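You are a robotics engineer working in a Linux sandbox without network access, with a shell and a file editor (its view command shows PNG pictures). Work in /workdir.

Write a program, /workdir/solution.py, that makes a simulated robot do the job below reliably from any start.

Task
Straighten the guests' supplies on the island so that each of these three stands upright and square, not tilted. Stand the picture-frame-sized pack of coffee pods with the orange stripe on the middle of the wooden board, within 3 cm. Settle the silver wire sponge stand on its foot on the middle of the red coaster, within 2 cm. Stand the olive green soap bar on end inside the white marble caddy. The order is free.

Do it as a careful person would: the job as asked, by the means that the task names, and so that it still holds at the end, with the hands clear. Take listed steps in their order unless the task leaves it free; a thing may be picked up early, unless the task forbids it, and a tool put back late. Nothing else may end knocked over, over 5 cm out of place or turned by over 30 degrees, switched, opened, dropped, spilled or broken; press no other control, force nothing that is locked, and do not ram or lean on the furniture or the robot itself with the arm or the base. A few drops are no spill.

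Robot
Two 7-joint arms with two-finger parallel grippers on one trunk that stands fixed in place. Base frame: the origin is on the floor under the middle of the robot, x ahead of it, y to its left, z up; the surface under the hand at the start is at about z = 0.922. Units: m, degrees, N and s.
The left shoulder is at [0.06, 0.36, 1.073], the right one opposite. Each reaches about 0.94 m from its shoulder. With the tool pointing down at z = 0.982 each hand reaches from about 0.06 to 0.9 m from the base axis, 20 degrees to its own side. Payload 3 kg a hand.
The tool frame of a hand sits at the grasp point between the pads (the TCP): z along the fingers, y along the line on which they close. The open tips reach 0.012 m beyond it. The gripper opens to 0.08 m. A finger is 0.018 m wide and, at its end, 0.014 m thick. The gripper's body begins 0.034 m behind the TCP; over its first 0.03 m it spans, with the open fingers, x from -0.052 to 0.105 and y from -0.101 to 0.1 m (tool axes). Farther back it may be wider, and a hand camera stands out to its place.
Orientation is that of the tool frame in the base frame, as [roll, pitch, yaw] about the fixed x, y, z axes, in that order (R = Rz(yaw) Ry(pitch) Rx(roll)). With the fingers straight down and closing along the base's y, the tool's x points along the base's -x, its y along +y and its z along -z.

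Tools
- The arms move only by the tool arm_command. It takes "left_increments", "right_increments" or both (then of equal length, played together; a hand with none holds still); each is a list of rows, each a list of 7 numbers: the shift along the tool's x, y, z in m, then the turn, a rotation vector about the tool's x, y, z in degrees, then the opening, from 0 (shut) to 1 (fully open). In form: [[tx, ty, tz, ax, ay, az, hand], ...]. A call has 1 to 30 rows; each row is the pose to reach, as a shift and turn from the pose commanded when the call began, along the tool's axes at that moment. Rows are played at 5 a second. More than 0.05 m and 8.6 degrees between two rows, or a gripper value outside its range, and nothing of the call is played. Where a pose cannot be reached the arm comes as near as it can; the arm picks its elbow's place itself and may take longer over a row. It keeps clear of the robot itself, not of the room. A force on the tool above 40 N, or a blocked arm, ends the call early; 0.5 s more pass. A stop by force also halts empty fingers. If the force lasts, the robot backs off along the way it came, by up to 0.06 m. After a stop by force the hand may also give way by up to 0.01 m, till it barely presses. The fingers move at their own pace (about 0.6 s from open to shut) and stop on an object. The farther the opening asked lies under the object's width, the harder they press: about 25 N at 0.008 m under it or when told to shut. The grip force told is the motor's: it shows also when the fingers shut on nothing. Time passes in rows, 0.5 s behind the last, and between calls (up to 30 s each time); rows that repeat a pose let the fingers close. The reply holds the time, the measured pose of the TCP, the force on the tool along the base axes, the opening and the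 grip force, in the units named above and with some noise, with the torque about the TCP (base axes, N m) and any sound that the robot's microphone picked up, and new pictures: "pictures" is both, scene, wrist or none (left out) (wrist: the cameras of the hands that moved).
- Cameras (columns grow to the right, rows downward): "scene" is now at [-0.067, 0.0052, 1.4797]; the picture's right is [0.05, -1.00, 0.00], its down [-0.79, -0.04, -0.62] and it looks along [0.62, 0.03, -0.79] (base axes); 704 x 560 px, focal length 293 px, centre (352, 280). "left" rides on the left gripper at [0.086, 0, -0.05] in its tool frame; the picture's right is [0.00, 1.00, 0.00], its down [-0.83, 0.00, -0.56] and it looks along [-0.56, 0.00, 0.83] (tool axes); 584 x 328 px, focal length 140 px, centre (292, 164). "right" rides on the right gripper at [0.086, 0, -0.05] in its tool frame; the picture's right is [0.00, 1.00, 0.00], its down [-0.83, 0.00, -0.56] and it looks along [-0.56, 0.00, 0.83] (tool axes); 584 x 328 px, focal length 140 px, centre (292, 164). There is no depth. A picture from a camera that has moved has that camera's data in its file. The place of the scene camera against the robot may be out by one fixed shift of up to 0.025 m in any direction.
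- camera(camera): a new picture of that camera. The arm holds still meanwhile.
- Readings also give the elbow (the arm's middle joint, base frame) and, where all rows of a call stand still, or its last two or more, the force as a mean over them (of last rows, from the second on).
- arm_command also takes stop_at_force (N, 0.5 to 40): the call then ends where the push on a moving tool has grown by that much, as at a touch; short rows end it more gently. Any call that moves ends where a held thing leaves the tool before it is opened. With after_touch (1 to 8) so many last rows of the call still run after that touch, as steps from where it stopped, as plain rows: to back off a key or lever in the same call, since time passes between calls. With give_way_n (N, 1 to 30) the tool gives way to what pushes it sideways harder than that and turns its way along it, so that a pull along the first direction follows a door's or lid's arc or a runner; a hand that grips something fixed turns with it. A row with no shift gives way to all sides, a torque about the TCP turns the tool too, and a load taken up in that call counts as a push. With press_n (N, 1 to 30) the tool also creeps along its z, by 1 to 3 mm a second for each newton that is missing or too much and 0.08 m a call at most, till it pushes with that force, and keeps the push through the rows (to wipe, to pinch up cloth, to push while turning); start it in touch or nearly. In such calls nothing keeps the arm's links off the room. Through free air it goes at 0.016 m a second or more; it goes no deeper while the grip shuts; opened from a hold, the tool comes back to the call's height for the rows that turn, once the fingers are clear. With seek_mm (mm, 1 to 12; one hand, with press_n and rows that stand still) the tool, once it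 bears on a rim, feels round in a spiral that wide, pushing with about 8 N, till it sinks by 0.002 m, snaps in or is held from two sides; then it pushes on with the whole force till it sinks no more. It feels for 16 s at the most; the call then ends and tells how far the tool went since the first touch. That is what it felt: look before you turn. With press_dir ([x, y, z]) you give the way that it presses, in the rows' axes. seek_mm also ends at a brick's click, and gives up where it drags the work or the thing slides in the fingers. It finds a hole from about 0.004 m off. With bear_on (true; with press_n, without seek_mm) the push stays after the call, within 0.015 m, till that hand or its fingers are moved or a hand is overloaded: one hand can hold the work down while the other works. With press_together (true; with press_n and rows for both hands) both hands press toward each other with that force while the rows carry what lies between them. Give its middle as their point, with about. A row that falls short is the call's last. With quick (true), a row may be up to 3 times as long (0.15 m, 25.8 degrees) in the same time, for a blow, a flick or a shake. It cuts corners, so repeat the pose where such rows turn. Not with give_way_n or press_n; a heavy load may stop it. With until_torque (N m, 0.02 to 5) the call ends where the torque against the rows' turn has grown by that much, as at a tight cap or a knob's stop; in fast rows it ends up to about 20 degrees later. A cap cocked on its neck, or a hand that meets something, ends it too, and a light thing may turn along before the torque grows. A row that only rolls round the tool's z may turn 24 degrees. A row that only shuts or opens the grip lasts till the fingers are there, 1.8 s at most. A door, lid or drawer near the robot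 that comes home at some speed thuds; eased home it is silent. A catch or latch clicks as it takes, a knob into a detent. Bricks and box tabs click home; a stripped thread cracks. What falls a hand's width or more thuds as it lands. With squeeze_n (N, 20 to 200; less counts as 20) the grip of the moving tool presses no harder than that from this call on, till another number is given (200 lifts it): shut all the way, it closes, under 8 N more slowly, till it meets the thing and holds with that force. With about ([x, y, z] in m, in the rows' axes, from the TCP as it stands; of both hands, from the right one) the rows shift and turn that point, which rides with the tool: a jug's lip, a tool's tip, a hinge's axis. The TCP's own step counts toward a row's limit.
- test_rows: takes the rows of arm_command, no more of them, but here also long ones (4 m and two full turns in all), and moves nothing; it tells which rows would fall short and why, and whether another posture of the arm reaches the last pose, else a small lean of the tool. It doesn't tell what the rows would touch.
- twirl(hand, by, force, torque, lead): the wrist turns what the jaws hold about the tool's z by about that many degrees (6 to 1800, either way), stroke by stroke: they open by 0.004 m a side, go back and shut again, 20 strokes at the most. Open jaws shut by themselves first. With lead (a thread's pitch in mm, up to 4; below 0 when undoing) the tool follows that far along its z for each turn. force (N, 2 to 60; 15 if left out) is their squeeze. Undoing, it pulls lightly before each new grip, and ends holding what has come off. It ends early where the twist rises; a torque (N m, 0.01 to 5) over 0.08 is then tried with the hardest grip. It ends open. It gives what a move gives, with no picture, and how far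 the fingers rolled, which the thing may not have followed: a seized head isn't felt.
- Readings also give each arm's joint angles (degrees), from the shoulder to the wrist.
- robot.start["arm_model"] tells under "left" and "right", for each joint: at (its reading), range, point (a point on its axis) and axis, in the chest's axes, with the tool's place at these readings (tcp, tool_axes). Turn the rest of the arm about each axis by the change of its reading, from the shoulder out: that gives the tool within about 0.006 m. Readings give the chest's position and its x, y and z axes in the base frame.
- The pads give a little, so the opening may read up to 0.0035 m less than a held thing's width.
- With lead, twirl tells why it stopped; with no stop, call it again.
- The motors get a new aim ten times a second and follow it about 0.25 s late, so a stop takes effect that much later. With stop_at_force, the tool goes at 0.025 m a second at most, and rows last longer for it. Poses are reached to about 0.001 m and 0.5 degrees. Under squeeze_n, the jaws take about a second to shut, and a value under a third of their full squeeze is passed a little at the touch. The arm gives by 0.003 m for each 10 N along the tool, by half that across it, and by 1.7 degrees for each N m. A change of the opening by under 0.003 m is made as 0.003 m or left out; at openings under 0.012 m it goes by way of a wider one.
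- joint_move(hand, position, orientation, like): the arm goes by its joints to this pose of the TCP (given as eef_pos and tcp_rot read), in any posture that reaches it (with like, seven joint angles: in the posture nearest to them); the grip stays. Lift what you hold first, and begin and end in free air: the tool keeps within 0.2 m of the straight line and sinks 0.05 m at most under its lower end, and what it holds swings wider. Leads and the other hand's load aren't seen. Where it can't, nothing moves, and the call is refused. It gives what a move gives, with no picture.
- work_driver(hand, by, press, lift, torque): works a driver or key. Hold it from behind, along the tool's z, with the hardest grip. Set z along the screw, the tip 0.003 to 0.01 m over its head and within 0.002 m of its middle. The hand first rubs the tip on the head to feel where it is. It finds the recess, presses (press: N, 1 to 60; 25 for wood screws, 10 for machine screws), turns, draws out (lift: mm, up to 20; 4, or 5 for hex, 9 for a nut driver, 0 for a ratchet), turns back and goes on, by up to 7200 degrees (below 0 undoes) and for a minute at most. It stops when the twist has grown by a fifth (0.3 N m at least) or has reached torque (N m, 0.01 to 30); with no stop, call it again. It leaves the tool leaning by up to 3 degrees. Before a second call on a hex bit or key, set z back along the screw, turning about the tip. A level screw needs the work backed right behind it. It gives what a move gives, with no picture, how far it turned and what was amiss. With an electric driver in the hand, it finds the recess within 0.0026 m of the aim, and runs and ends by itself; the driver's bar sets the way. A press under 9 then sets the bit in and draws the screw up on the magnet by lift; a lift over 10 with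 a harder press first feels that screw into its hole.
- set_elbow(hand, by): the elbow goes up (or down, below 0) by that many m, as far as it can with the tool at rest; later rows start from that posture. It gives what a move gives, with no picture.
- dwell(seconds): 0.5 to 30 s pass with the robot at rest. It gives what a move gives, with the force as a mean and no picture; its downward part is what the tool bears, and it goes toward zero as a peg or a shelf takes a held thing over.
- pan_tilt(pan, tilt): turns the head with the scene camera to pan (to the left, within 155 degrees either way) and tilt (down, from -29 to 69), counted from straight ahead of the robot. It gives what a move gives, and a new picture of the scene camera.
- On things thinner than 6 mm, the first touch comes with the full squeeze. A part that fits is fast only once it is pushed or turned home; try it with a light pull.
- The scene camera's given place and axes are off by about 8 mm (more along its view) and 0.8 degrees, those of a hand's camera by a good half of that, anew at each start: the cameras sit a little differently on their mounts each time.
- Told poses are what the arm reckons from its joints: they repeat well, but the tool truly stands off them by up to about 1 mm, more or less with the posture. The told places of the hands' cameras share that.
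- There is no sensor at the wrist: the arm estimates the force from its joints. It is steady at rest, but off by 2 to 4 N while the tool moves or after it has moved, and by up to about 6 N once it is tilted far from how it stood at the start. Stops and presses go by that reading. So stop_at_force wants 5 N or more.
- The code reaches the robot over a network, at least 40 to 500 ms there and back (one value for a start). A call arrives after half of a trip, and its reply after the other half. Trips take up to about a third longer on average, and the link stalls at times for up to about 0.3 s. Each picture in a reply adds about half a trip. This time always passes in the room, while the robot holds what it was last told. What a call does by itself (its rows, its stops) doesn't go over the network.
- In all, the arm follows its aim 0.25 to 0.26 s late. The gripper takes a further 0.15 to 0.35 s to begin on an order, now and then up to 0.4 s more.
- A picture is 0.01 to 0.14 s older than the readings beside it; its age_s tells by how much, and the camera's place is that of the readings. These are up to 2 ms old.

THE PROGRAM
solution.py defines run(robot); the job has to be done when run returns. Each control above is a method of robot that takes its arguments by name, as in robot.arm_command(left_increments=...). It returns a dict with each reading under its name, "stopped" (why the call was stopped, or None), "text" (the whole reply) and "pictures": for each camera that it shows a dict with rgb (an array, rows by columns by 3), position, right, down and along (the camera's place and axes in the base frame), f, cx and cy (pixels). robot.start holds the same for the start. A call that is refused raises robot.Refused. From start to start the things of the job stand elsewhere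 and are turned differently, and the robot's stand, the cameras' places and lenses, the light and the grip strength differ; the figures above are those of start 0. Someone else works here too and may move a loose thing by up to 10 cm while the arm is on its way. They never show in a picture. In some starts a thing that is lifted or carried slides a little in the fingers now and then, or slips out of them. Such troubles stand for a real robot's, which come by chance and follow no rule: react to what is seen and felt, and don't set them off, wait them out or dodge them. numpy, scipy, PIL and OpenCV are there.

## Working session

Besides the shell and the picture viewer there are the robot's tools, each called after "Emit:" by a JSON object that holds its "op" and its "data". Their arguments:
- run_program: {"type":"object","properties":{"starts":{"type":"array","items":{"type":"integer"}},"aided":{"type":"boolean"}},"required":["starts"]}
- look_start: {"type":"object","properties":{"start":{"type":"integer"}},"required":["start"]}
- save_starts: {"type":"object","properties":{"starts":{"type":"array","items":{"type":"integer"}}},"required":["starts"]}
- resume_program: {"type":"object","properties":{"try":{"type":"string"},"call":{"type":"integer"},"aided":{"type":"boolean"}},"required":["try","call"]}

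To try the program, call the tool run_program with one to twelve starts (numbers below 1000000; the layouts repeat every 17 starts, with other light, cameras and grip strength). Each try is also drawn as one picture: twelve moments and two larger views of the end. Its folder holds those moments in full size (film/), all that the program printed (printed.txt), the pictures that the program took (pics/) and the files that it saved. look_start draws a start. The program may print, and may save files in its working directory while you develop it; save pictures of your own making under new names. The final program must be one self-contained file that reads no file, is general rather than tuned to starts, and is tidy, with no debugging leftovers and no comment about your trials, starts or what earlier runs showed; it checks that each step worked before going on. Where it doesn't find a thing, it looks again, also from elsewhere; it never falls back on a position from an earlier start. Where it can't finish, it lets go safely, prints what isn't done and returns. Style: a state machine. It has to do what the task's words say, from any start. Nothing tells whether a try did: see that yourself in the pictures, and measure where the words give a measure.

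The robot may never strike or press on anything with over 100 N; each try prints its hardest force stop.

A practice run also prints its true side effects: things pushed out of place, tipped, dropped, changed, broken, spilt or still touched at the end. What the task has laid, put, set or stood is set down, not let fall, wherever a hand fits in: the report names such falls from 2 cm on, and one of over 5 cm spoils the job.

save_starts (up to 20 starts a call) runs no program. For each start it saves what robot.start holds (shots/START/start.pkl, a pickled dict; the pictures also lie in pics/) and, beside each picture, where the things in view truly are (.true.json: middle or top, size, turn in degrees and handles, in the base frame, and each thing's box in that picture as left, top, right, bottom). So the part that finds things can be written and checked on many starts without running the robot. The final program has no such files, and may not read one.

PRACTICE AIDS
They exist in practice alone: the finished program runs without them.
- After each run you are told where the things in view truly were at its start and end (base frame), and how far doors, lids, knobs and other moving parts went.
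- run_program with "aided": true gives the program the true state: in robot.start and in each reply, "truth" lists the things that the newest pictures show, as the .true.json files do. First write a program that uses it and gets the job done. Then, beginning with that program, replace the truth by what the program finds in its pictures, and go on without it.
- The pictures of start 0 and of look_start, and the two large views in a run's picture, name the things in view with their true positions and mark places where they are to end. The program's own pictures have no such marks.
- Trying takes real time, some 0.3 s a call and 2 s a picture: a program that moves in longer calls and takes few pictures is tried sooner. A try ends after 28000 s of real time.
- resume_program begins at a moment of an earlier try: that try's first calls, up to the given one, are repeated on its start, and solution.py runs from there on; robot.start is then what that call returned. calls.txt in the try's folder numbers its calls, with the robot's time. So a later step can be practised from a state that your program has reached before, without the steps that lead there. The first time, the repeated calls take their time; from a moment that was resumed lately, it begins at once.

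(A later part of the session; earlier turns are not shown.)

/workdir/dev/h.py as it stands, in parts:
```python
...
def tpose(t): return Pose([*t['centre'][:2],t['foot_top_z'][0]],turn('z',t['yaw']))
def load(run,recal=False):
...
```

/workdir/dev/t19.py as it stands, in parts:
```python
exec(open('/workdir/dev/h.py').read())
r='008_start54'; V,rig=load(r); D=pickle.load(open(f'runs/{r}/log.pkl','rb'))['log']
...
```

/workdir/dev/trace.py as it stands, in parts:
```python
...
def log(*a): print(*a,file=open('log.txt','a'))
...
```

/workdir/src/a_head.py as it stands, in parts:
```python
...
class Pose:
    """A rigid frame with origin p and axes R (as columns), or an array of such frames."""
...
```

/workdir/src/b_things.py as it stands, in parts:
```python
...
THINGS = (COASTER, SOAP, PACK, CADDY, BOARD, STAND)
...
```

```bash
cd /workdir; cat src/e_rig.py src/f_plan.py
```

```text
# ------------------------------------------------------------------------------ the robot

def gripper_balls(gap):
    """The gripper and wrist as balls (x, y, z, radius) in the tool frame."""
    half = gap / MM / 2
    finger = [(x, half + 7, z, 6.5) for x in (-4, 4) for z in (6, -3)]
    finger += [(0, half + 13, -14, 9), (0, half + 17, -28, 11), (0, 90, -48, 12)]
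    balls = [(x, side * y, z, radius) for x, y, z, radius in finger for side in (-1, 1)]
    balls += [(0, y, z, 21) for y in range(-80, 81, 20) for z in (-57, -88)]
    balls += [(x, y, -44, 10) for x in (-18, 18) for y in (-14, 0, 14)]
    balls += [(-37, 0, -64, 19), (90, 0, -64, 20), (65, 0, -78, 10), (45, 0, -86, 10),
              (0, -60, -132, 30), (0, 0, -140, 47), (0, 0, -180, 47)]
    return np.array(balls) * MM


class Arm:
    """Kinematics of one arm, for arrays of postures or poses."""

    LINK_RADIUS = 0.062

    def __init__(self, model, chest):
        self.at = np.array(model["at"])
        self.limits = np.array(model["range"])
        self.points = chest(model["point"])
        self.axes = unit(np.array(model["axis"]) @ chest.R.T)
        self.tool = chest @ Pose(model["tcp"], np.array(model["tool_axes"]).T)
        self.sense = np.sign(self.axes[0, 2])

    def forward(self, angles):
        """Tool poses, and the points and axes of the joints."""
        link, points, axes = Pose(), [], []
        for point, axis, change in zip(self.points, self.axes, np.radians(angles - self.at).T):
            R = from_rotvec(np.multiply.outer(change, axis))
            link = link @ Pose(point - R @ point, R)
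            points.append(link(point))
            axes.append(link.R @ axis)
        return link @ self.tool, np.stack(points, -2), np.stack(axes, -2)

    def bearing(self, poses):
        reach = poses(-0.2 * UP) - self.points[0]
        return np.degrees(np.arctan2(reach[..., 1], reach[..., 0]))

    def solve(self, poses):
        """Elbow-up joint angles for the poses, and how many degrees each stays off the limits."""
        angles = np.tile([0.0, -10, 0, 115, 0, 80, 0], (len(poses), 1))
        bearing, middle = self.bearing(poses), self.limits[6].mean()
        angles[:, 0] = self.sense * bearing
        angles[:, 6] = self.sense * (bearing - (poses @ Pose(R=FINGERS_DOWN)).yaw)
        ease = np.array([1, 1, 0.15, 1, 1, 1, 1])
        for _ in range(16):
            tool, points, axes = self.forward(angles)
            twist = Rotation.from_matrix(poses.R @ tool.R.swapaxes(1, 2)).as_rotvec()
            error = np.hstack([poses.p - tool.p, 0.3 * twist])
            J = np.dstack([np.cross(axes, tool.p[:, None] - points), 0.3 * axes]) * ease[:, None]
            step = J @ np.linalg.solve(J.swapaxes(1, 2) @ J + 4e-4 * np.eye(6), error[..., None])
            angles += np.clip(np.degrees(step[..., 0]) * ease, -20, 20)
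            angles[:, 3] = np.maximum(angles[:, 3], 30)
        angles[:, 6] = middle + wrap(angles[:, 6] - middle)
        room = np.minimum(angles - self.limits[:, 0], self.limits[:, 1] - angles)
        room[:, 3] = np.minimum(2 * room[:, 3], angles[:, 3] - 42)   # a stretched elbow hangs low
        room[:, 6] -= 5
        return angles, np.where(norm(error) < 0.002, room.min(1), -90.0)

    def links(self, angles):
        """Middles of balls that cover the arm from the shoulder to the wrist."""
        tool, points, axes = self.forward(angles)
        shoulder, _, upper, elbow, wrist = np.moveaxis(points, -2, 0)[:5]
        forearm, across = self.sense * axes[..., 4, :], self.sense * axes[..., 5, :]
        balls = [shoulder + part * (upper - shoulder) for part in (0, 0.3, 0.6, 0.9)]
        balls += [elbow + aside * axes[..., 3, :] for aside in (-0.06, 0, 0.06)]
        balls += [wrist - back * forearm + aside * across for back, aside in
                  ((0.35, 0), (0.28, 0), (0.21, 0.01), (0.14, 0.05), (0.07, 0.075), (0, 0.07), (0, 0))]
        return np.stack(balls + [tool(-back * UP) for back in (0.18, 0.24)], -2)

    def headings(self, poses):
        """The poses' headings, counted on through the range of the last joint."""
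        rough = self.bearing(poses) - self.sense * self.solve(poses)[0][:, 6]
        return rough + wrap((poses @ Pose(R=FINGERS_DOWN)).yaw - rough)

    def sweep(self, start, end, parts):
        """Tool axes on the way between two poses, going the way round that the wrist allows."""
        first, last = self.headings(Pose.join([start, end]))
        if start.angle_to(end) < 30:
            last = first + wrap(last - first)
        leans = [Rotation.from_matrix(turn("z", -heading) @ pose.R @ FINGERS_DOWN).as_rotvec()
                 @ turn("z", heading).T for heading, pose in ((first, start), (last, end))]
        lean = from_rotvec(leans[0] + np.multiply.outer(parts, leans[1] - leans[0]))
        return lean @ turn("z", (first + parts * (last - first))[:, None]) @ FINGERS_DOWN


def paced(path, step, degrees, share=(0, 1)):
    """Rows along a share of a path, easing in and out, none longer than the given steps."""
    spans = np.maximum(norm(np.diff(path.p, axis=0)) / step, path[:-1].angle_to(path[1:]) / degrees)
    along = np.r_[0, np.cumsum(spans + 1e-6)]
    first, last = np.multiply(share, along[-1])
    count = int(np.ceil(last - first)) + 2
    speed = np.minimum(np.minimum(np.arange(count), np.arange(count)[::-1]) + 1, 3)
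    index = np.interp(first + np.cumsum(speed) / speed.sum() * (last - first), along, np.arange(len(path)))
    low = np.minimum(index.astype(int), len(path) - 2)
    change, part = path[low].inverse() @ path[low + 1], (index - low)[:, None]
    return path[low] @ Pose(change.p * part,
                            from_rotvec(Rotation.from_matrix(change.R).as_rotvec() * part))


class Rig:
    """The robot's controls, in terms of poses in the base frame."""

    def __init__(self, robot):
        self.robot, self.reading = robot, robot.start
        chest = Pose(robot.start["chest position"], np.array(robot.start["chest axes"]).T)
        self.arms = {hand: Arm(robot.start["arm_model"][hand], chest) for hand in HANDS}
        self.asked_gap = {hand: self.gap(hand) for hand in HANDS}
        self.mounts = {camera: Pose() for camera in CAMERAS}

    def pose(self, hand):
        return Pose(self.reading[f"{hand}_eef_pos"], turn("xyz", self.reading[f"{hand}_tcp_rot"]))

    def gap(self, hand):
        return self.reading[f"{hand}_opening"]

    def rows(self, hand, poses):
        steps = self.pose(hand).inverse() @ poses
        turns = Rotation.from_matrix(steps.R).as_rotvec(degrees=True)
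        opening = np.full(len(poses), np.clip(self.asked_gap[hand] / FULL_GAP, 0, 1))
        return {f"{hand}_increments": np.column_stack([steps.p, turns, opening]).tolist()}

    def is_at(self, hand, pose):
        return norm(self.pose(hand).p - pose.p) < 0.008 and self.pose(hand).angle_to(pose) < 3

    def play(self, paths, step, degrees=7.0, **options):
        """Follow a path of close poses with one hand or with both; True if the hands arrived."""
        calls = max(len(paced(path, step, degrees)) for path in paths.values()) // 26 + 1
        for call in range(calls):
            legs = {hand: paced(path, step, degrees, (call / calls, (call + 1) / calls))
                    for hand, path in paths.items()}
            index, rows = np.arange(max(map(len, legs.values())) + 1), {}
            for hand, leg in legs.items():
                rows |= self.rows(hand, leg[np.minimum(index, len(leg) - 1)])
            self.reading = self.robot.arm_command(**rows, **options)
            if self.reading["stopped"] or not all(self.is_at(hand, leg[-1]) for hand, leg in legs.items()):
                return False
        return True

    def line(self, hand, *targets):
        """Close poses on straight lines from where the hand is through the targets."""
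        stops, parts = [self.pose(hand), *targets], np.linspace(0, 1, 13)
        return Pose.join(Pose(a.p + np.outer(parts, b.p - a.p), self.arms[hand].sweep(a, b, parts))
                         for a, b in zip(stops, stops[1:]))

    def move(self, hand, *targets, step=0.015, **options):
        return self.play({hand: self.line(hand, *targets)}, step, **options)

    def travel(self, **targets):
        """Take empty hands over the top of everything to their targets; True if they arrived."""
        for hand in targets:
            if self.pose(hand).p[2] < TRAVEL_Z - 0.01:
                self.move(hand, self.pose(hand).at_least(TRAVEL_Z), step=0.035)
        if any(self.pose(hand).p[2] < TRAVEL_Z - 0.05 for hand in targets):
            return False
        return self.play({hand: self.line(hand, target.at_least(TRAVEL_Z))
                          for hand, target in targets.items()}, 0.04)

    def unwind(self, hand):
        """Bring a raised arm back to its plain elbow-up posture."""
        pose = self.pose(hand).at_least(TRAVEL_Z + 0.05)
        plain = self.arms[hand].solve(Pose.join([pose]))[0][0]
        if abs(plain - self.reading[f"{hand}_joint angles"]).max() > 45 and self.move(hand, pose, step=0.035):
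            with contextlib.suppress(self.robot.Refused):
                self.reading = self.robot.joint_move(hand=hand, position=pose.p.tolist(), like=plain.tolist(),
                                                     orientation=self.reading[f"{hand}_tcp_rot"])

    def set_gap(self, hand, gap, **options):
        self.asked_gap[hand] = gap
        self.reading = self.robot.arm_command(**self.rows(hand, Pose.join([self.pose(hand)] * 3)), **options)

    def body(self, camera):
        """Balls that cover what this camera may see of the robot."""
        balls = []
        for hand, arm in self.arms.items():
            links = arm.links(np.array(self.reading[f"{hand}_joint angles"]))
            gripper = gripper_balls(self.gap(hand))
            if hand == camera:
                links, gripper = links[:10], gripper[gripper[:, 2] > -0.04]
            balls += [(*arm.points[1], 0.1)] + [(*middle, arm.LINK_RADIUS) for middle in links]
            balls += list(np.column_stack([self.pose(hand)(gripper[:, :3]), gripper[:, 3] + 0.003]))
        return np.array(balls)

    def look(self, cameras=CAMERAS):
        return [View(camera, self.robot.camera(camera=camera)["pictures"][camera], self)
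                for camera in cameras]


# ------------------------------------------------------------------------------ planning

CARRY_HEIGHT = 0.03              # of a carried thing over the bare top
CLUTTER_HEIGHT = 0.035           # of the towels and other low things on the top
CARRY_MARGIN = 0.018             # between the carried thing, or the gripper, and any other thing
STAND_OFF = 0.06                 # the hand comes in and goes out along its fingers for this far


@dataclass
class Plan:
    thing: Thing
    hand: str
    grasp: Pose                  # the tool in the thing's frame
    width: float                 # of the thing between the pads
    start: Pose                  # of the thing
    goal: Pose
    final: bool                  # False for a stop on the bare top, to take a new grip
    cost: float
    gap: float                   # of the jaws on the way in
    roll: float                  # of the jaws on the way in; they turn the thing square as they shut


def open_gap(width):
    return min(width + 0.034, FULL_GAP)


def release_gap(width):
    return min(width + 0.009, FULL_GAP)


def clearance(points, radii, places):
    """Least distance from each set of balls to the things at their places, up to 0.1 m."""
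    distance = np.full(points.shape[:-1], 0.1 + np.max(radii))
    for thing, place in places.items():
        local = (points - place.p) @ place.R
        near = (abs(local - thing.middle) < thing.corners.max(0) - thing.middle + distance[..., None]).all(-1)
        distance[near] = np.minimum(distance[near], box_distance(local[near], thing.boxes))
    return (distance - radii).min(-1)


def posture_cost(arm, tools, gap, others, least_free):
    """How awkward each tool pose is; infinite if it is out of reach or hits something."""
    cost = np.full(len(tools), np.inf)
    balls = gripper_balls(gap)
    middles = tools(balls[:, :3])
    lowest = (middles[..., 2] - balls[:, 3]).min(-1)
    off_trunk = np.min([(norm((middles - arm.points[0] * (1, side, 1))[..., :2]) - balls[:, 3]).min(-1) - keep
                        for side, keep in ((1, 0.1), (-1, 0.16))], 0)        # its own shoulder and the other
    index = np.flatnonzero((tools.tilt > 114) & (lowest > TABLE_Z + 0.001) & (off_trunk > 0))
    way_in = (tools, tools.backed(STAND_OFF / 2), tools.backed(STAND_OFF), tools.backed(STAND_OFF).raised(0.05))
    free = np.min([clearance(poses[index](balls[:, :3]), balls[:, 3], others) for poses in way_in], 0)
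    index, free = index[free > least_free], free[free > least_free]
    if len(index):
        angles, room = arm.solve(tools[index])
        room = np.minimum(room, arm.solve(tools[index].backed(STAND_OFF).at_least(TRAVEL_Z))[1] + 5)
        links = arm.links(angles)[:, 4:]
        arm_free = np.minimum(clearance(links, 0, others), links[..., 2].min(-1) - TABLE_Z) - arm.LINK_RADIUS
        cost[index] = np.where((room > 4) & (arm_free > 0.01),
                               6 * ramp(free, 0.025, 0) ** 2 + 3 * ramp(room, 35, 0) ** 2
                               + 3 * ramp(arm_free, 0.035, 0) + (180 - tools[index].tilt) / 40, np.inf)
    return cost + 3 * ramp(off_trunk, 0.1, 0) ** 2


def grasps(thing):
    """For each hold of the thing: its width, its cost, and the tool poses that leave the thing untouched."""
    for point, heading, width, cost in thing.holds:
        angles = grid([heading, heading + 180], [0, -10, 10, -20, 20, -30, 30, -40, 40, -50, 50, -60, 60])
        poses = Pose(np.array(point) * MM, turn("ZY", angles) @ FINGERS_DOWN)
        balls = gripper_balls(open_gap(width * MM))
        if poses := poses[clearance(poses(balls[:, :3]), balls[:, 3], {thing: Pose()}) > 0.002]:
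            yield width * MM, cost, poses


class Planner:
    """Chooses hand, grip, goal and route for a thing."""

    def __init__(self, rig, scene):
        self.rig, self.scene = rig, scene
        self.failures = []                           # hands and tool poses that did not work out

    def others(self, *things):
        return {other: place for other, place in (self.scene.places | self.scene.lost).items()
                if other not in things and place is not None}

    def final_goals(self, thing):
        """The poses in which the thing stands square at its spot."""
        support, spot = TASKS[thing]
        quarters = turn("z", np.arange(0, 360, 90)[:, None])
        goals = self.scene.places[support] @ Pose(spot, quarters) @ Pose(-np.array(thing.base))
        if thing is SOAP:
            return goals[1::2]                       # beside the stoppers it fits only crosswise
        if thing is PACK:
            return goals[goals.R[:, 0, 1] > 0.3]     # its front stays toward the robot
        return goals

    def stopovers(self, thing, axes):
        """Poses with the given axes on free spots of the top nearby."""
        middle, offsets = self.scene.middle(thing), (thing.corners - thing.middle) @ axes[0].T
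        spots = around(middle, 0.3, 0.05)
        free = np.minimum(self.scene.room(spots), clearance(spots[:, None], 0, self.others(thing)))
        spots = spots[free > min(norm(offsets[:, :2]).max() + 0.02, 0.095)]
        spots = spots[np.argsort(1.2 * norm((spots - middle)[:, :2]) + norm(spots - MIDDLE_OF_WORK))[:8]]
        return Pose.join([Pose(spots[:, None] - axes @ thing.middle, axes).raised(-offsets[:, 2].min())])

    def stages(self, thing, held, secure):
        """Starts and goals for the next move, from the most useful to the least."""
        place, all_round = self.scene.places[thing], turn("z", np.arange(0, 360, 30)[:, None])
        if secure and TASKS[thing][0] in self.scene.places:
            yield place, self.final_goals(thing), True
        standing = self.stopovers(thing, all_round @ turn("z", place.yaw))
        yield place, standing, False
        if place.tilt > 60:
            rest = max(thing.rests(), key=lambda rest: rest[2] @ place.R[2])
            lying = all_round @ rest
            yield place, self.stopovers(thing, lying[np.argsort(lying[:, 0, 2])[:3]]), False    # top to the robot
        if thing is SOAP and not held:
            yield place @ SOAP_TURNED_OVER, standing, False

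    def awkwardness(self, hand, tools, gap, thing, least_free=0.001):
        cost = posture_cost(self.rig.arms[hand], tools, gap, self.others(thing), least_free)
        failed = sum((norm(tools.p - pose.p) < 0.02) & (tools.angle_to(pose) < 25)
                     for its_hand, pose in self.failures if its_hand == hand)
        return np.where(failed < 3, cost + 4 * failed, np.inf)

    def ways_in(self, hand, thing, tools, width):
        """For each tool pose: the cost, gap and roll of the best way to get the jaws there."""
        wide, narrow = open_gap(width), release_gap(width + 0.002)
        ways = np.array([(0, wide, 0, MM), (4, narrow, 0, MM), (4, wide, 20, MM), (4, wide, -20, MM),
                         (12, narrow, 0, -5 * MM)])          # the last may brush a neighbour
        costs = np.array([extra + self.awkwardness(hand, tools @ Pose(R=turn("x", roll)), gap, thing, free)
                          for extra, gap, roll, free in ways])
        return np.column_stack([costs.min(0), ways[costs.argmin(0), 1:3]])

    def options(self, thing, start, goals, final, held):
        """The best plan for each hand and hold."""
        free = clearance(goals(thing.skin), 0, self.others(thing, TASKS[thing][0]))
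        goal_cost = np.where(free > 0.004, 4 * ramp(free, 0.04, 0) ** 2, np.inf)
        goal_cost += goals.angle_to(start) / 200 + (30 if held else 3) * norm(goals.p - start.p) * (not final)
        choices = ([(held.hand, (held.width, 0, Pose.join([held.grasp])))] if held
                   else itertools.product(HANDS, grasps(thing)))
        for hand, (width, extra, poses) in choices:
            ways = np.zeros((1, 3)) if held else self.ways_in(hand, thing, start @ poses, width)
            a, b = grid(np.flatnonzero(np.isfinite(ways[:, 0])), np.flatnonzero(np.isfinite(goal_cost))).T
            cost = self.awkwardness(hand, goals[b] @ poses[a], release_gap(width), thing)
            cost += extra + ways[a, 0] + goal_cost[b]
            if np.isfinite(cost).any():
                k = cost.argmin()
                yield Plan(thing, hand, poses[a[k]], width, start, goals[b[k]], final, cost[k], *ways[a[k], 1:])

    def plan(self, thing, held=None, secure=True):
        """The least awkward way to take the thing to its spot or, failing that, to a free one; or None."""
        for start, goals, final in self.stages(thing, held, secure):
            for plan in sorted(self.options(thing, start, goals, final, held), key=lambda plan: plan.cost):
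                if (route := self.route(plan)) is not None:
                    lift = route.p[:, 2].max() - (plan.goal @ plan.grasp).p[2]
                    return replace(plan, cost=plan.cost + 60 * lift + 30 * (not final))
        return None

    def route(self, plan):
        """Tool poses that take the thing over its goal, round other things rather than over them."""
        thing, arm, others = plan.thing, self.rig.arms[plan.hand], self.others(plan.thing)
        tool, parts = plan.start @ plan.grasp, np.linspace(0, 1, 33)
        ends = np.array([plan.start(thing.middle), plan.goal(thing.middle)]) * (1, 1, 0)
        legs = [0 * X]
        if norm(ends[1] - ends[0]) > 0.08:
            legs += list(0.13 * turn("z", plan.goal.yaw + np.arange(0, 360, 60)[:, None]) @ X)
        routes = []
        for span in ((0, 0.8), (0.3, 0.6)):
            axes = arm.sweep(tool, plan.goal @ plan.grasp, ramp(parts, *span)) @ plan.grasp.R.T
            for first, last in itertools.product(legs, legs):
                middles = divide([ends[0], ends[0] + first, ends[1] + last, ends[1]], len(parts) - 1)
                for _ in range(3):
                    middles[1:-1] = (middles[:-2] + middles[1:-1] + middles[2:]) / 3
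                routes.append(self.lifted(plan, Pose(middles - axes @ thing.middle, axes), others))
        for _, path in sorted(routes, key=lambda route: route[0])[:30]:
            angles, room = arm.solve(path)
            if room.min() > 0 and clearance(arm.links(angles), arm.LINK_RADIUS, others).min() > 0.005:
                return Pose.join([tool, path])
        return None

    def lifted(self, plan, track, others):
        """The cost of carrying the thing along a track, and the tool's path just high enough for it."""
        thing, balls = plan.thing, gripper_balls(plan.width)
        sag = 0.003 if thing is SOAP else 0.015              # a deep grip lets a thing slide and still holds it
        track = track.raised(TABLE_Z - track(thing.corners)[..., 2].min(-1))
        points = np.hstack([track(thing.skin) - sag * UP, track(plan.grasp(balls[:, :3]))])
        radii = np.r_[np.zeros(len(thing.skin)), balls[:, 3]]
        steps = norm(np.diff(track.p[:, :2], axis=0)) + track[:-1].angle_to(track[1:]) / 1000
        along = np.r_[0, np.cumsum(steps)]
        margin = np.minimum(CARRY_MARGIN, 0.005 + 0.15 * np.minimum(along, along[-1] - along))
        room = self.scene.room(track(thing.corners)).min(-1)
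        height = np.where(room > 0, CARRY_HEIGHT, CLUTTER_HEIGHT + CARRY_MARGIN)
        blocked = np.arange(len(track))
        while len(blocked):
            lack = margin[blocked] - clearance(points[blocked] + height[blocked, None, None] * UP, radii, others)
            blocked = blocked[lack > 0]
            height[blocked] += lack[lack > 0] + 0.004
        height = (height - 1.5 * np.maximum(abs(along[:, None] - along) - 0.015, 0)).max(1)
        cost = steps @ (1 + 20 * height + 4 * ramp(room, 0.08, 0))[1:] + 15 * height.max()
        return cost, track.raised(height) @ plan.grasp
```

```bash
cd /workdir; cat src/g_job.py; cat dev/trace.py dev/h.py dev/build.sh dev/l.sh dev/show.py dev/ed.py; ls runs | tail -30
```

```text
# ------------------------------------------------------------------------------ the job

TOUR = (((0.30, 0.27, 1.20, -10, 15), (0.30, -0.15, 1.24, 10, 15)),       # viewpoints, left and right
        ((0.56, 0.26, 1.26, -150, 0), (0.56, -0.16, 1.21, 150, 0)),
        ((0.42, 0.40, 1.27, -80, -5), (0.42, -0.32, 1.27, 80, -5)))
PRIORITY = {PACK: 3, SOAP: 11, STAND: 0}
MOST_APPROACHES = 14
MOST_SEARCHES = 3
MOST_AIMS = 8
MOST_TILT = 4
MOST_STEPS = 400


class State(Enum):
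    SURVEY = auto()
    SEEK = auto()
    CHOOSE = auto()
    APPROACH = auto()
    GRASP = auto()
    CARRY = auto()
    AIM = auto()
    SET_DOWN = auto()
    RELEASE = auto()
    ABANDON = auto()
    RECOVER = auto()
    REVIEW = auto()
    FINISH = auto()
    DONE = auto()


class Job:
    """The state machine.  Each state is the method of that name, which returns the next state."""

    def __init__(self, robot):
        self.robot, self.rig, self.scene = robot, Rig(robot), Scene()
        self.planner = Planner(self.rig, self.scene)
        self.plan = self.route = None
        self.carrying = self.reviewed = False
        self.placed = set()                          # things that the hand has set down at their spots
        self.approaches, self.searches, self.aims = Counter(), Counter(), 0

    def run(self):
        state = State.SURVEY
        for step in itertools.count():
            if step == MOST_STEPS:
                state = State.FINISH
            try:
                state = getattr(self, state.name.lower())()
            except self.robot.Refused as refusal:
                print(f"{state.name}: refused: {refusal}")
                state = State.FINISH if state is not State.FINISH else State.DONE
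            if state is State.DONE:
                return

    # -------------------------------------------------------------------------- states

    def survey(self):
        """Look from all round, true up the cameras and find the things."""
        self.rig.reading = self.robot.pan_tilt(pan=4, tilt=48)
        views = self.rig.look() + self.tour()
        calibrate(views, self.rig.mounts)
        for thing in THINGS:
            self.scene.find(thing, views, WHOLE_TOP, fallen=False)
        self.scene.chart(views)
        return State.CHOOSE

    def seek(self):
        """Look for a lost thing: first closely where it was last seen, then all over from new places."""
        thing = self.to_seek()[0]
        before, earlier = self.scene.lost[thing], self.searches[thing]
        if before is not None and not earlier:
            point = before(thing.middle)
            views, spots, doubt = self.circle(point), around(point, 0.2), 0.6
        else:
            shift = (0.08 * (-1) ** earlier, 0, 0.03 * earlier)
            views, spots, doubt = self.tour(shift), self.scene.island(), 1.0
        self.scene.follow(views, THINGS)
        self.scene.find(thing, views, spots, thing in TASKS, doubt)
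        self.searches[thing] = earlier + 1 if thing in self.scene.lost else 0
        if before is not None and not self.scene.has_left(thing, before):
            self.scene.steady.add(thing)
        return State.CHOOSE

    def choose(self):
        """Take on the thing that is easiest to move now."""
        if self.to_seek():
            return State.SEEK
        plans = [self.planner.plan(thing) for thing in TASKS if self.is_due(thing)]
        self.plan = min(filter(None, plans), key=lambda plan: plan.cost - PRIORITY[plan.thing], default=None)
        if self.plan:
            return State.APPROACH
        return State.FINISH if self.reviewed else State.REVIEW

    def approach(self):
        """Bring the open hand to the thing, checking on the way that nothing has been moved."""
        plan, rig = self.plan, self.rig
        self.approaches[plan.thing] += 1
        self.reviewed = False
        self.scene.places[plan.thing] = plan.start
        self.make_way()
        rig.unwind(plan.hand)
        rig.asked_gap[plan.hand] = plan.gap
        if not rig.travel(**{plan.hand: self.grip_pose().backed(STAND_OFF)}):
            return self.back_off(self.grip_pose())
        if self.sees_change():
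            return State.CHOOSE
        if not rig.move(plan.hand, self.grip_pose().backed(STAND_OFF), step=0.025):
            return self.back_off(self.grip_pose())
        return State.CHOOSE if self.sees_change() else State.GRASP

    def grasp(self):
        """Ease the fingers round the thing, shut them and check that it is between them."""
        plan, rig, grip = self.plan, self.rig, self.grip_pose()
        if not rig.move(plan.hand, grip.backed(STAND_OFF), grip, step=0.004, stop_at_force=7):
            if not rig.is_at(plan.hand, grip):
                return self.back_off(grip)
            rig.move(plan.hand, rig.pose(plan.hand).backed(0.002))
        tool = rig.pose(plan.hand)
        plan.grasp = Pose(self.scene.places[plan.thing].inverse()(tool.p), plan.grasp.R)
        plan.start = tool @ plan.grasp.inverse()
        self.route = self.planner.route(plan)
        if self.route is None:
            return self.back_off(grip)
        if self.sees_change():
            return State.RECOVER
        self.placed.discard(plan.thing)
        self.scene.steady.discard(plan.thing)
        rig.set_gap(plan.hand, 0, squeeze_n=plan.thing.squeeze)
        if not self.holds() or abs(rig.gap(plan.hand) - plan.width) > 0.006:
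            return self.back_off(grip)
        self.carrying, self.aims = True, 0
        return State.CARRY

    def carry(self):
        """Follow the route, but stop for another look before it climbs over anything tall."""
        plan, route = self.plan, self.route
        climb = np.flatnonzero(route.p[:, 2] > route.p[1, 2] + 0.04)
        if len(climb) and norm((route.p[climb[0]] - route.p[0])[:2]) > 0.1:
            route = route[:np.flatnonzero(route.p[:climb[0], 2] < route.p[1, 2] + 0.01)[-1] + 1]
        if not self.rig.play({plan.hand: route}, step=0.014, degrees=5) and not self.felt_slip():
            self.planner.failures.append((plan.hand, plan.goal @ plan.grasp))
        return State.AIM if self.holds() else State.RECOVER

    def aim(self):
        """See how the thing sits in the hand and where its goal is now."""
        plan, scene, rig = self.plan, self.scene, self.rig
        thing, support, tool = plan.thing, TASKS[plan.thing][0], rig.pose(plan.hand)
        self.aims += 1
        views = rig.look()
        pinched = abs(rig.gap(plan.hand) - plan.width) > 0.004
        seen = scene.follow_in_hand(views, thing, tool, askew=pinched or thing is STAND)
        if (pinched and not seen) or self.aims > MOST_AIMS:
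            return State.ABANDON
        scene.follow(views, self.planner.others(thing), focus=support)
        plan.grasp = scene.places[thing].inverse() @ tool
        nearly_there = plan.final and norm((plan.goal.p - scene.places[thing].p)[:2]) < 0.12
        firm = not pinched and box_distance(plan.grasp.p, thing.boxes) < 0.004
        self.plan = self.planner.plan(thing, held=plan, secure=firm or nearly_there) or plan
        if self.plan is plan:
            return State.ABANDON
        self.route = self.planner.route(self.plan)
        rig.set_gap(plan.hand, 0)
        if not self.holds():
            return State.RECOVER
        return State.SET_DOWN if norm((self.route.p[-1] - tool.p)[:2]) < 0.015 else State.CARRY

    def set_down(self):
        """Lower the thing until it is felt to stand."""
        plan, rig = self.plan, self.rig
        above, goal = rig.pose(plan.hand), plan.goal @ plan.grasp
        if rig.move(plan.hand, goal.at_least(above.p[2]), goal.raised(0.008), step=0.004, stop_at_force=7):
            rig.move(plan.hand, goal.raised(-0.015), step=0.001, stop_at_force=5)
        touched = rig.reading["stopped"] and not self.felt_slip()
        if touched and rig.pose(plan.hand).p[2] < goal.p[2] + 0.012:
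            return State.RELEASE
        if self.holds():
            self.planner.failures.append((plan.hand, goal))
            rig.move(plan.hand, rig.pose(plan.hand).raised(0.005))
        return State.AIM if self.holds() else State.RECOVER

    def release(self):
        """Let go, draw back and see that the thing stays as it was put."""
        plan = self.plan
        self.let_go()
        self.scene.places[plan.thing] = plan.goal
        self.scene.follow(self.rig.look(), THINGS, focus=plan.thing)
        self.searches.clear()
        if plan.final:
            self.placed.add(plan.thing)
        return State.RECOVER if plan.thing in self.scene.lost else State.CHOOSE

    def abandon(self):
        """There is no way on with this grip: put the thing down where it is."""
        self.put_down()
        return State.RECOVER

    def recover(self):
        """The thing is not where it should be: draw back, and feel whether it has caught on a finger."""
        plan, rig, scene = self.plan, self.rig, self.scene
        self.let_go()
        if plan.thing in scene.places:
            scene.lose(plan.thing)
        if rig.move(plan.hand, rig.pose(plan.hand).at_least(TRAVEL_Z - 0.04), step=0.025):
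            rig.set_gap(plan.hand, 0)
            if rig.gap(plan.hand) > EMPTY_GAP:
                del scene.lost[plan.thing]
                self.carrying = self.holds()
                return State.AIM
        rig.asked_gap[plan.hand] = FULL_GAP
        return State.CHOOSE

    def review(self):
        """With the hands clear, look at everything once more from all round."""
        views = self.tour()
        for thing in [thing for thing in THINGS if thing in self.scene.places]:
            spots = around(self.scene.middle(thing), 0.12)
            self.scene.lose(thing)
            self.scene.find(thing, views, spots, fallen=thing in TASKS, doubt=0.6)
        self.reviewed = True
        return State.CHOOSE

    def finish(self):
        """Put down whatever is still held, and say what is not done."""
        if self.carrying:
            self.put_down()
            self.let_go()
        for thing, (support, _) in TASKS.items():
            if not self.is_done(thing):
                print(f"Not done: the {thing.name} does not stand at its place ({support.name}).")
        return State.DONE

    # -------------------------------------------------------------------------- steps and checks

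    def to_seek(self):
        return [thing for thing in self.scene.lost if self.searches[thing] < MOST_SEARCHES]

    def is_due(self, thing):
        """Whether to move the thing now; one that has fallen is stood up even if its spot is not in sight."""
        places = self.scene.places
        return (thing in places and (TASKS[thing][0] in places or places[thing].tilt > MOST_TILT)
                and not self.is_done(thing) and self.approaches[thing] < MOST_APPROACHES)

    def is_done(self, thing):
        (support, spot), places = TASKS[thing], self.scene.places
        if thing not in self.placed or thing not in places or support not in places:
            return False
        pose = places[support].inverse() @ places[thing]
        offset = pose(thing.base) - spot
        return pose.tilt < MOST_TILT and abs(offset[2]) < 0.006 and norm(offset[:2]) < (0.007 if thing is STAND else 0.02)

    def grip_pose(self):
        return self.scene.places[self.plan.thing] @ self.plan.grasp @ Pose(R=turn("x", self.plan.roll))

    def felt_slip(self):
        return "left the tool" in (self.rig.reading["stopped"] or "")

    def holds(self):
        """Whether anything is between the jaws; the thing's place goes along with the hand."""
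        plan, rig = self.plan, self.rig
        if self.felt_slip():
            rig.set_gap(plan.hand, 0)
        self.scene.places[plan.thing] = rig.pose(plan.hand) @ plan.grasp.inverse()
        return rig.gap(plan.hand) > EMPTY_GAP

    def sees_change(self):
        """Look again; True if a thing is no longer about where the plan has it."""
        before = dict(self.scene.places)
        self.scene.follow(self.rig.look(), THINGS, focus=self.plan.thing)
        return any(self.scene.has_left(thing, place) for thing, place in before.items())

    def back_off(self, tool):
        self.planner.failures.append((self.plan.hand, tool))
        return State.RECOVER

    def put_down(self):
        hand = self.plan.hand
        if self.holds():
            tool = self.rig.pose(hand)
            self.rig.move(hand, tool.raised(TABLE_Z + 0.015 - tool.p[2]), step=0.002, stop_at_force=6)

    def let_go(self):
        """Open as far as there is room for, and draw the hand back along its fingers."""
        plan, rig, tool = self.plan, self.rig, self.rig.pose(self.plan.hand)
        if rig.asked_gap[plan.hand] == 0 and rig.gap(plan.hand) > EMPTY_GAP:
            width = max(plan.width, rig.gap(plan.hand))
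            balls = gripper_balls(open_gap(width))
            rig.set_gap(plan.hand, release_gap(width))
            if clearance(tool(balls[:, :3]), balls[:, 3], self.planner.others(plan.thing)) > 0.005:
                rig.set_gap(plan.hand, open_gap(width))
        rig.move(plan.hand, tool.backed(STAND_OFF))
        rig.asked_gap[plan.hand] = FULL_GAP
        self.carrying = False

    def make_way(self):
        """Send the idle hand aside, where its camera sees the work."""
        idle, side = ("right", -1) if self.plan.hand == "left" else ("left", 1)
        ends = np.array([self.plan.start.p, self.plan.goal.p])
        y = side * np.clip((side * ends[:, 1]).max() + 0.36, 0.35, 0.7)
        self.rig.travel(**{idle: looking_at(ends.mean(0), 0.45, y)})

    def tour(self, shift=(0, 0, 0)):
        """Views of the whole top."""
        return self.views_from([[Pose(shift) @ tool_pose(*place) for place in stop] for stop in TOUR])

    def circle(self, point):
        """Views from all round one point."""
        x, y = np.clip(point[:2], (0.33, -0.3), (0.55, 0.35))
        return self.views_from([(looking_at(point, x + ahead, y + 0.19), looking_at(point, x - ahead, y - 0.19))
                                for ahead in (0.13, 0, -0.13)])

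    def views_from(self, stops):
        views = []
        for left, right in stops:
            if not self.rig.travel(left=left, right=right):
                self.rig.travel(left=left)
                self.rig.travel(right=right)
            views += self.rig.look(HANDS)
        return views + self.rig.look(["scene"])


def run(robot):
    Job(robot).run()


import pickle, time, traceback
LOG=[]; TRUTH={}; TAG=['survey']
NAMES={'pack of refillable pods':PACK,'wire sponge stand':STAND,'olive soap bar':SOAP,'wooden board':BOARD,'silicone coaster':COASTER,'marble caddy':CADDY}
def log(*a): print(*a,file=open('log.txt','a'))
def _look(self,cameras=CAMERAS):
    out=[]
    for c in cameras:
        r=self.robot.camera(camera=c)
        for t in r.get('truth',[]):
            if t['name'] in NAMES: TRUTH[NAMES[t['name']].name]=t
        LOG.append(dict(camera=c,pic=r['pictures'][c],reading={k:v for k,v in self.reading.items() if k not in('pictures','truth')},tag=TAG[0],places={t.name:(p.p,p.R) for t,p in JOB.scene.places.items()}))
        out.append(View(c,r['pictures'][c],self))
    for l in LOG[-len(cameras):]: l['truth']=dict(TRUTH); l['group']=len(LOG)
    return out
Rig.look=_look
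_play=Rig.play
def play(self,*a,**k):
    ok=_play(self,*a,**k)
    if not ok: log('   play:',(self.reading['stopped'] or '')[:90],[x[:170] for x in self.reading['text'].split('\n') if 'reach' in x or 'sound' in x.lower()])
    return ok
Rig.play=play
def fmt(t,p): return '%s(%.0f %.0f %.0f y%.0f t%.0f)'%(t.name[:4],*(p(t.middle)*1e3),p.yaw,p.tilt)
TRAIL=[]
def traced(name):
    f=getattr(Job,name)
    def g(self):
        TAG[0]=name; b=dict(self.scene.places); t0=time.process_time(); n=f(self); P=self.scene.places; p=self.plan
        ch=[fmt(t,P[t])+(' true%s y%s t%s'%(TRUTH[t.name]['centre'],TRUTH[t.name]['yaw'],TRUTH[t.name]['tilt']) if t.name in TRUTH else '') for t in P if b.get(t) is not P[t]]
        log('%5.0f %s>%s v%d cpu%.1f'%(self.rig.reading['time_s'],name,n.name,len(LOG),time.process_time()-t0),*ch,*['LOST '+t.name for t in self.scene.lost],
            '%s %s w%.0f lean%.0f cost%.1f final%d %s'%(p.thing.name,p.hand,p.width*1e3,180-p.grasp.tilt,p.cost,p.final,fmt(p.thing,p.goal)) if p and name in('choose','aim') else '', 'gap%.1f'%(1e3*self.rig.gap(p.hand)) if p and self.carrying else '')
        if name=='choose' and n.name=='APPROACH': TRAIL.append(' '+p.thing.name[:2]+'~'*(not p.final))
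        if name=='aim' and not p.final: TRAIL.append('-')
        if name=='recover' and n.name=='AIM': TRAIL.append('H')
        if n.name=='RECOVER': TRAIL.append('!'+name[:3])
        if name=='approach' and n.name=='CHOOSE': TRAIL.append('M')
        if name=='seek': TRAIL.append('?'+''.join('%s%.0f'%(t.name[:2],P[t].tilt) for t in P if t not in b))
        return n
    setattr(Job,name,g)
for s in State:
    if s.name!='DONE': traced(s.name.lower())
def run(robot):
    global JOB
    JOB=Job(robot)
    try: JOB.run()
    except Exception: log(traceback.format_exc()); print(traceback.format_exc()[-400:])
    print(''.join(TRAIL))
    pickle.dump(dict(start={k:v for k,v in robot.start.items() if k!='pictures'},log=LOG,room=JOB.scene.room_map,mounts={k:(m.p,m.R) for k,m in JOB.rig.mounts.items()}),open('log.pkl','wb'))
import pickle,glob,os,sys,time
for f in sorted(glob.glob('/workdir/src/[a-f]_*.py')): exec(compile(open(f).read(),f,'exec'))
np.set_printoptions(suppress=True,linewidth=200)
class FakeRobot: pass
def tpose(t): return Pose([*t['centre'][:2],t['foot_top_z'][0]],turn('z',t['yaw']))
def load(run,recal=False):
    D=pickle.load(open(f'/workdir/runs/{run}/log.pkl','rb')); r=FakeRobot(); r.start=D['start']; rig=Rig(r); V=[]
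    for l in D['log']:
        rig.reading=l['reading']; v=View(l['camera'],l['pic'],rig); v.tag=l['tag']; v.group=l['group']; v.reading=l['reading']
        v.raw={t:l['truth'][t.name] for t in THINGS if t.name in l.get('truth',{})}
        v.truth={t:tpose(x) for t,x in v.raw.items() if x['tilt']<3}; V.append(v)
    f=f'/workdir/runs/{run}/mounts.pkl'
    if 'mounts' in D and not recal: rig.mounts.update({k:Pose(*m) for k,m in D['mounts'].items()})
    elif os.path.exists(f) and not recal: rig.mounts.update({k:Pose(*m) for k,m in pickle.load(open(f,'rb')).items()})
    else:
        t=time.time(); calibrate([v for v in V if v.tag=='survey'],rig.mounts); pickle.dump({k:(m.p,m.R) for k,m in rig.mounts.items()},open(f,'wb'))
        print(run,round(time.time()-t,1),[np.r_[m.p*1e3,Rotation.from_matrix(m.R).as_rotvec(degrees=True)].round(1).tolist() for m in rig.mounts.values()])
    return V,rig
RUNS=sorted(os.path.basename(d) for d in glob.glob('/workdir/runs/005_*'))
def visible(t,pose,v):
    e=np.r_[pose.inverse()(v.pose.p),1]; m=t.marks; a,b=m[:,6:10]@e>0,m[:,10:14]@e>0
    return np.where(a&b,m[:,16],np.where(a^b,m[:,15],0))
def crop(v,t,pose,size=300,others=(),draw=True):
    w=visible(t,pose,v); m=t.marks[(w!=0)&(t.marks[:,14]<0)]
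    px,d=v.project(pose(t.corners)); lo,hi=px.min(0),px.max(0); c=(lo+hi)/2; s=size/min(max((hi-lo).max()*1.25,30),400)
    A=np.array([[s,0,size/2-s*c[0]],[0,s,size/2-s*c[1]]],float); im=cv2.warpAffine(v.rgb,A,(size,size),flags=cv2.INTER_CUBIC)
    for P,col in [(pose,(0,255,0)),*[(o,(255,0,255)) for o in others]][:9*draw]:
        m=t.marks[(visible(t,P,v)!=0)&(t.marks[:,14]<0)]
        a=v.project(P(m[:,:3]-.002*m[:,3:6]))[0]*s+A[:,2]; b=v.project(P(m[:,:3]+.002*m[:,3:6]))[0]*s+A[:,2]
        for p,q in zip(a,b):
            if abs(np.r_[p,q]).max()<3000: cv2.line(im,tuple(np.rint(p).astype(int).tolist()),tuple(np.rint(q).astype(int).tolist()),col,1)
    return im
def sheet(ims,cols,f='/workdir/dev/a.png'):
    ims=list(ims); ims+=[np.zeros_like(ims[0])]*(-len(ims)%cols)
    cv2.imwrite(f,np.vstack([np.hstack(ims[i:i+cols]) for i in range(0,len(ims),cols)])[...,::-1])
cd /workdir; cat src/[a-g]_*.py "$@" > solution.py; python -c "import solution"; wc -l solution.py
# run, pattern to start at, number of lines
grep -v "choose>SEEK\|choose>REVIEW" /workdir/runs/$1/log.txt | sed -n "/$2/,\$p" | head -${3:-14} | sed 's/ cpu[0-9.]*//; s/sponge stand/sp/g; s/soap bar/so/g; s/pack of pods/pa/g; s/the force on the tool changed by as much as was asked.*/touch/; s/stopped in row//; s/; the commanded.*//; s/0\.\([0-9]\{2,3\}\)/.\1/g' | cut -c1-${4:-170}
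import sys,pickle,numpy as np,cv2
run=sys.argv[1]; idx=[int(i) for i in sys.argv[2].split(',')] if len(sys.argv)>2 else None
L=pickle.load(open(f'runs/{run}/log.pkl','rb'))['log']
if idx is None:
    print([(i,l['camera'][0],l['tag']) for i,l in enumerate(L)]); sys.exit()
sc=float(sys.argv[3]) if len(sys.argv)>3 else 1; cols=int(sys.argv[4]) if len(sys.argv)>4 else 3
ims=[]
for i in idx:
    im=np.ascontiguousarray(L[i]['pic']['rgb']); im=cv2.resize(im,None,fx=sc,fy=sc,interpolation=cv2.INTER_CUBIC)
    cv2.putText(im,f"{i} {L[i]['camera']} {L[i]['tag']}",(3,14),0,.5,(255,255,0),1); ims.append(im)
rows=[ims[i:i+cols] for i in range(0,len(ims),cols)]
W=max(sum(i.shape[1] for i in r) for r in rows); H=sum(max(i.shape[0] for i in r) for r in rows)
M=np.zeros((H,W,3),np.uint8); y=0
for r in rows:
    x=0
    for i in r: M[y:y+i.shape[0],x:x+i.shape[1]]=i; x+=i.shape[1]
    y+=max(i.shape[0] for i in r)
cv2.imwrite('dev/a.png',M[...,::-1])
def sub(f,*pairs):
    f=f if '/' in f else 'src/'+f
    s=open('/workdir/'+f).read()
    for p in pairs:
        if len(p)==3:
            i=s.index(p[0]); j=s.index(p[1],i) if p[1] else len(s); s=s[:i]+p[2]+s[j:]
        else:
            assert p[0] in s,(f,p[0]); s=s.replace(*p)
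    open('/workdir/'+f,'w').write(s)
005_start31
005_start33
006_start17
006_start20
006_start21
006_start8
007_start20
007_start35
007_start36
007_start39
007_start40
007_start41
007_start43
007_start8
008_start51
008_start52
008_start54
008_start56
008_start57
008_start58
009_start55
009_start59
009_start60
009_start61
009_start62
009_start63
009_start64
009_start65
009_start66
009_start67
```

```bash
cd /workdir; cat > dev/t20.py <<'E'
exec(open('/workdir/dev/h.py').read())
import re
for run in sorted(os.path.basename(d) for d in glob.glob('/workdir/runs/00[6-9]_*')):
    try: D=pickle.load(open(f'/workdir/runs/{run}/log.pkl','rb'))
    except Exception as e: continue
    L=D['log']; n=sum(l['tag']=='survey' for l in L)
    if len(L)<=n: continue
    P=L[n]['places']; T=L[n-1]['truth']; e=[]
    for t in THINGS:
        if t.name in P and t.name in T:
            p=Pose(*P[t.name]); e.append(((p.p-tpose(T[t.name]).p)[:2]*1e3).round().astype(int).tolist())
    print(run,[np.r_[m[0]*1e3,Rotation.from_matrix(m[1]).as_rotvec(degrees=True)].round(1).tolist() for m in list(D['mounts'].values())[:2]],str(e).replace(', ',','))
E
python dev/t20.py
```

```text
006_start17 [[4.4, -2.3, -1.0, -0.0, 0.1, -0.2], [-1.8, 0.0, -3.0, 0.3, 0.1, 0.2]] [[0,-1],[0,0],[0,-1],[-1,0],[0,-2],[1,-1]]
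006_start20 [[2.5, 4.7, -2.5, -0.3, 0.2, 0.4], [5.4, -2.3, -0.0, 0.1, -0.4, -0.2]] [[0,1],[0,2],[0,0],[0,2],[0,1],[0,1]]
006_start21 [[3.6, 2.8, 6.1, -0.1, -0.1, -0.6], [6.5, -1.4, -0.4, -0.1, -0.2, -0.2]] [[-1,0],[0,1],[0,0],[0,0],[0,0],[0,-1]]
006_start8 [[-0.2, 4.4, -1.0, -0.2, -0.1, 0.2], [0.1, -1.3, 10.6, 0.1, 0.2, -0.2]] [[-1,0],[-1,1],[-1,0],[0,1],[0,1],[-2,0]]
007_start20 [[2.6, 4.6, -2.5, -0.3, 0.2, 0.4], [5.5, -2.4, 0.0, 0.1, -0.4, -0.2]] [[0,1],[-1,1],[0,0],[0,2],[0,1],[0,1]]
007_start35 [[-0.7, -0.5, -2.7, -0.2, 0.5, -0.3], [1.5, 4.8, 5.4, -0.2, -0.2, 0.1]] [[0,0],[0,2],[0,1],[-1,3],[-1,1],[2,0]]
007_start36 [[1.7, 2.5, -0.3, 0.0, 0.2, -0.2], [4.6, -1.0, 2.6, 0.1, -0.2, 0.1]] [[1,-1],[-1,-1],[0,-1],[1,0],[0,-1],[-1,-1]]
007_start39 [[1.0, 0.8, -0.9, -0.4, 0.3, -0.2], [3.3, 0.7, -0.4, 0.1, -0.0, -0.3]] [[1,1],[-1,3],[0,0],[1,1],[0,1],[0,2]]
007_start40 [[-0.1, -0.7, -1.8, -0.1, 0.1, 0.2], [0.3, -1.2, -1.5, 0.1, -0.3, 0.0]] [[-1,1],[-2,0],[-1,-1],[0,0],[-2,0],[-1,0]]
007_start41 [[1.5, -5.2, 3.8, 0.5, 0.2, -0.2], [5.3, 3.0, -7.3, 0.0, 0.4, -0.3]] [[0,1],[1,1],[0,0],[1,2],[0,1],[0,0]]
007_start43 [[0.2, -2.1, 0.6, -0.3, 0.1, -0.2], [1.3, -1.3, 3.5, -0.2, 0.0, 0.2]] [[0,-1],[1,0],[0,0],[1,2],[0,0],[0,-1]]
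007_start8 [[0.0, 4.6, -1.0, -0.2, -0.1, 0.2], [0.1, -1.2, 10.6, 0.1, 0.2, -0.2]] [[-1,-1],[-1,1],[-1,0],[0,0],[0,1],[-1,0]]
008_start51 [[7.3, 0.6, -5.4, 0.1, 0.1, -0.3], [5.9, 3.0, -3.6, -0.3, 0.1, 0.3]] [[0,1],[-1,1],[-1,1],[-1,2],[0,1],[2,1]]
008_start52 [[0.1, 2.1, -2.4, -0.4, 0.1, -0.2], [-3.7, -0.3, -6.8, 0.2, -0.2, 0.4]] [[-1,-1],[-1,1],[-1,0],[0,2],[-1,1],[0,-1]]
008_start54 [[1.8, 0.7, -7.8, -0.3, -0.3, -0.2], [-0.6, -0.1, -5.5, -0.1, -0.2, -0.5]] [[0,-1],[0,1],[0,-1],[0,1],[-1,-1],[0,-1]]
008_start56 [[-0.7, -4.0, -6.4, -0.2, 0.0, -0.0], [-1.6, -2.5, 5.4, 0.3, 0.4, 0.1]] [[-1,0],[-2,2],[-1,-1],[-1,0],[-1,0],[0,0]]
008_start57 [[1.2, -0.4, -8.4, 0.1, -0.0, -0.2], [-1.5, 0.6, -5.2, 0.3, -0.6, 0.0]] [[0,0],[0,0],[0,0],[0,1],[0,0],[0,0]]
008_start58 [[1.1, -0.3, -1.5, -0.3, 0.3, 0.2], [3.3, -3.2, -3.4, -0.0, 0.6, 0.2]] [[0,1],[1,2],[-1,0],[-1,2],[-1,2],[0,0]]
009_start55 [[-4.7, -2.0, -3.0, -0.1, 0.4, -0.1], [3.7, -1.8, 2.1, 0.2, -0.0, -0.1]] [[-2,0],[0,1],[-1,-1],[-1,0],[0,1],[-1,-1]]
009_start59 [[3.9, -4.1, -2.6, -0.2, 0.0, 0.5], [-0.2, -1.5, 1.9, 0.1, 0.2, 0.2]] [[0,-1],[0,1],[0,0],[0,0],[0,0]]
009_start60 [[-3.8, 0.6, -1.3, 0.0, 0.2, 0.1], [-1.3, -2.1, -5.6, -0.8, -0.0, 0.4]] [[-1,0],[0,1],[-1,-1],[0,3],[-1,1],[-1,0]]
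009_start61 [[-0.4, -3.9, 0.9, -0.3, -0.5, -0.1], [2.1, -1.2, 0.5, 0.0, 0.3, -0.5]] [[0,0],[0,0],[0,-1],[-1,0],[0,1],[1,1]]
009_start62 [[1.2, -0.9, -7.3, 0.0, -0.1, -0.0], [3.8, -0.9, 6.4, 0.3, 0.0, 0.1]] [[-2,0],[-1,0],[-2,-2],[-2,2],[-1,2],[-1,1]]
009_start63 [[3.9, -2.6, 3.3, -0.0, -0.2, -0.0], [0.2, 4.4, -5.8, -0.4, -0.0, -0.2]] [[0,0],[0,0],[0,1],[0,1],[1,1],[0,2]]
009_start64 [[-3.3, -3.7, -3.6, -0.7, 0.3, 0.0], [-0.5, -0.4, -10.3, -0.4, -0.0, -0.3]] [[5,-5],[3,-4],[0,-4],[-1,0],[0,-1],[3,-6]]
009_start65 [[-4.1, -3.6, 8.7, 0.1, 0.0, -0.5], [-0.4, 0.7, 4.8, 0.2, 0.1, -0.3]] [[0,1],[0,1],[0,0],[0,3],[0,1],[-1,-1]]
009_start66 [[2.2, -2.4, 9.2, 0.2, -0.0, 0.2], [6.9, -0.4, 1.8, -0.4, -0.5, 0.2]] [[1,1],[0,0],[1,1],[0,2],[0,1],[0,1]]
009_start67 [[-1.1, -7.6, 8.2, -1.0, -0.0, 0.4], [-1.5, -2.2, 10.7, -0.1, 0.3, 0.2]] [[0,1],[0,2],[0,1],[-1,2],[-1,2],[0,1]]
```

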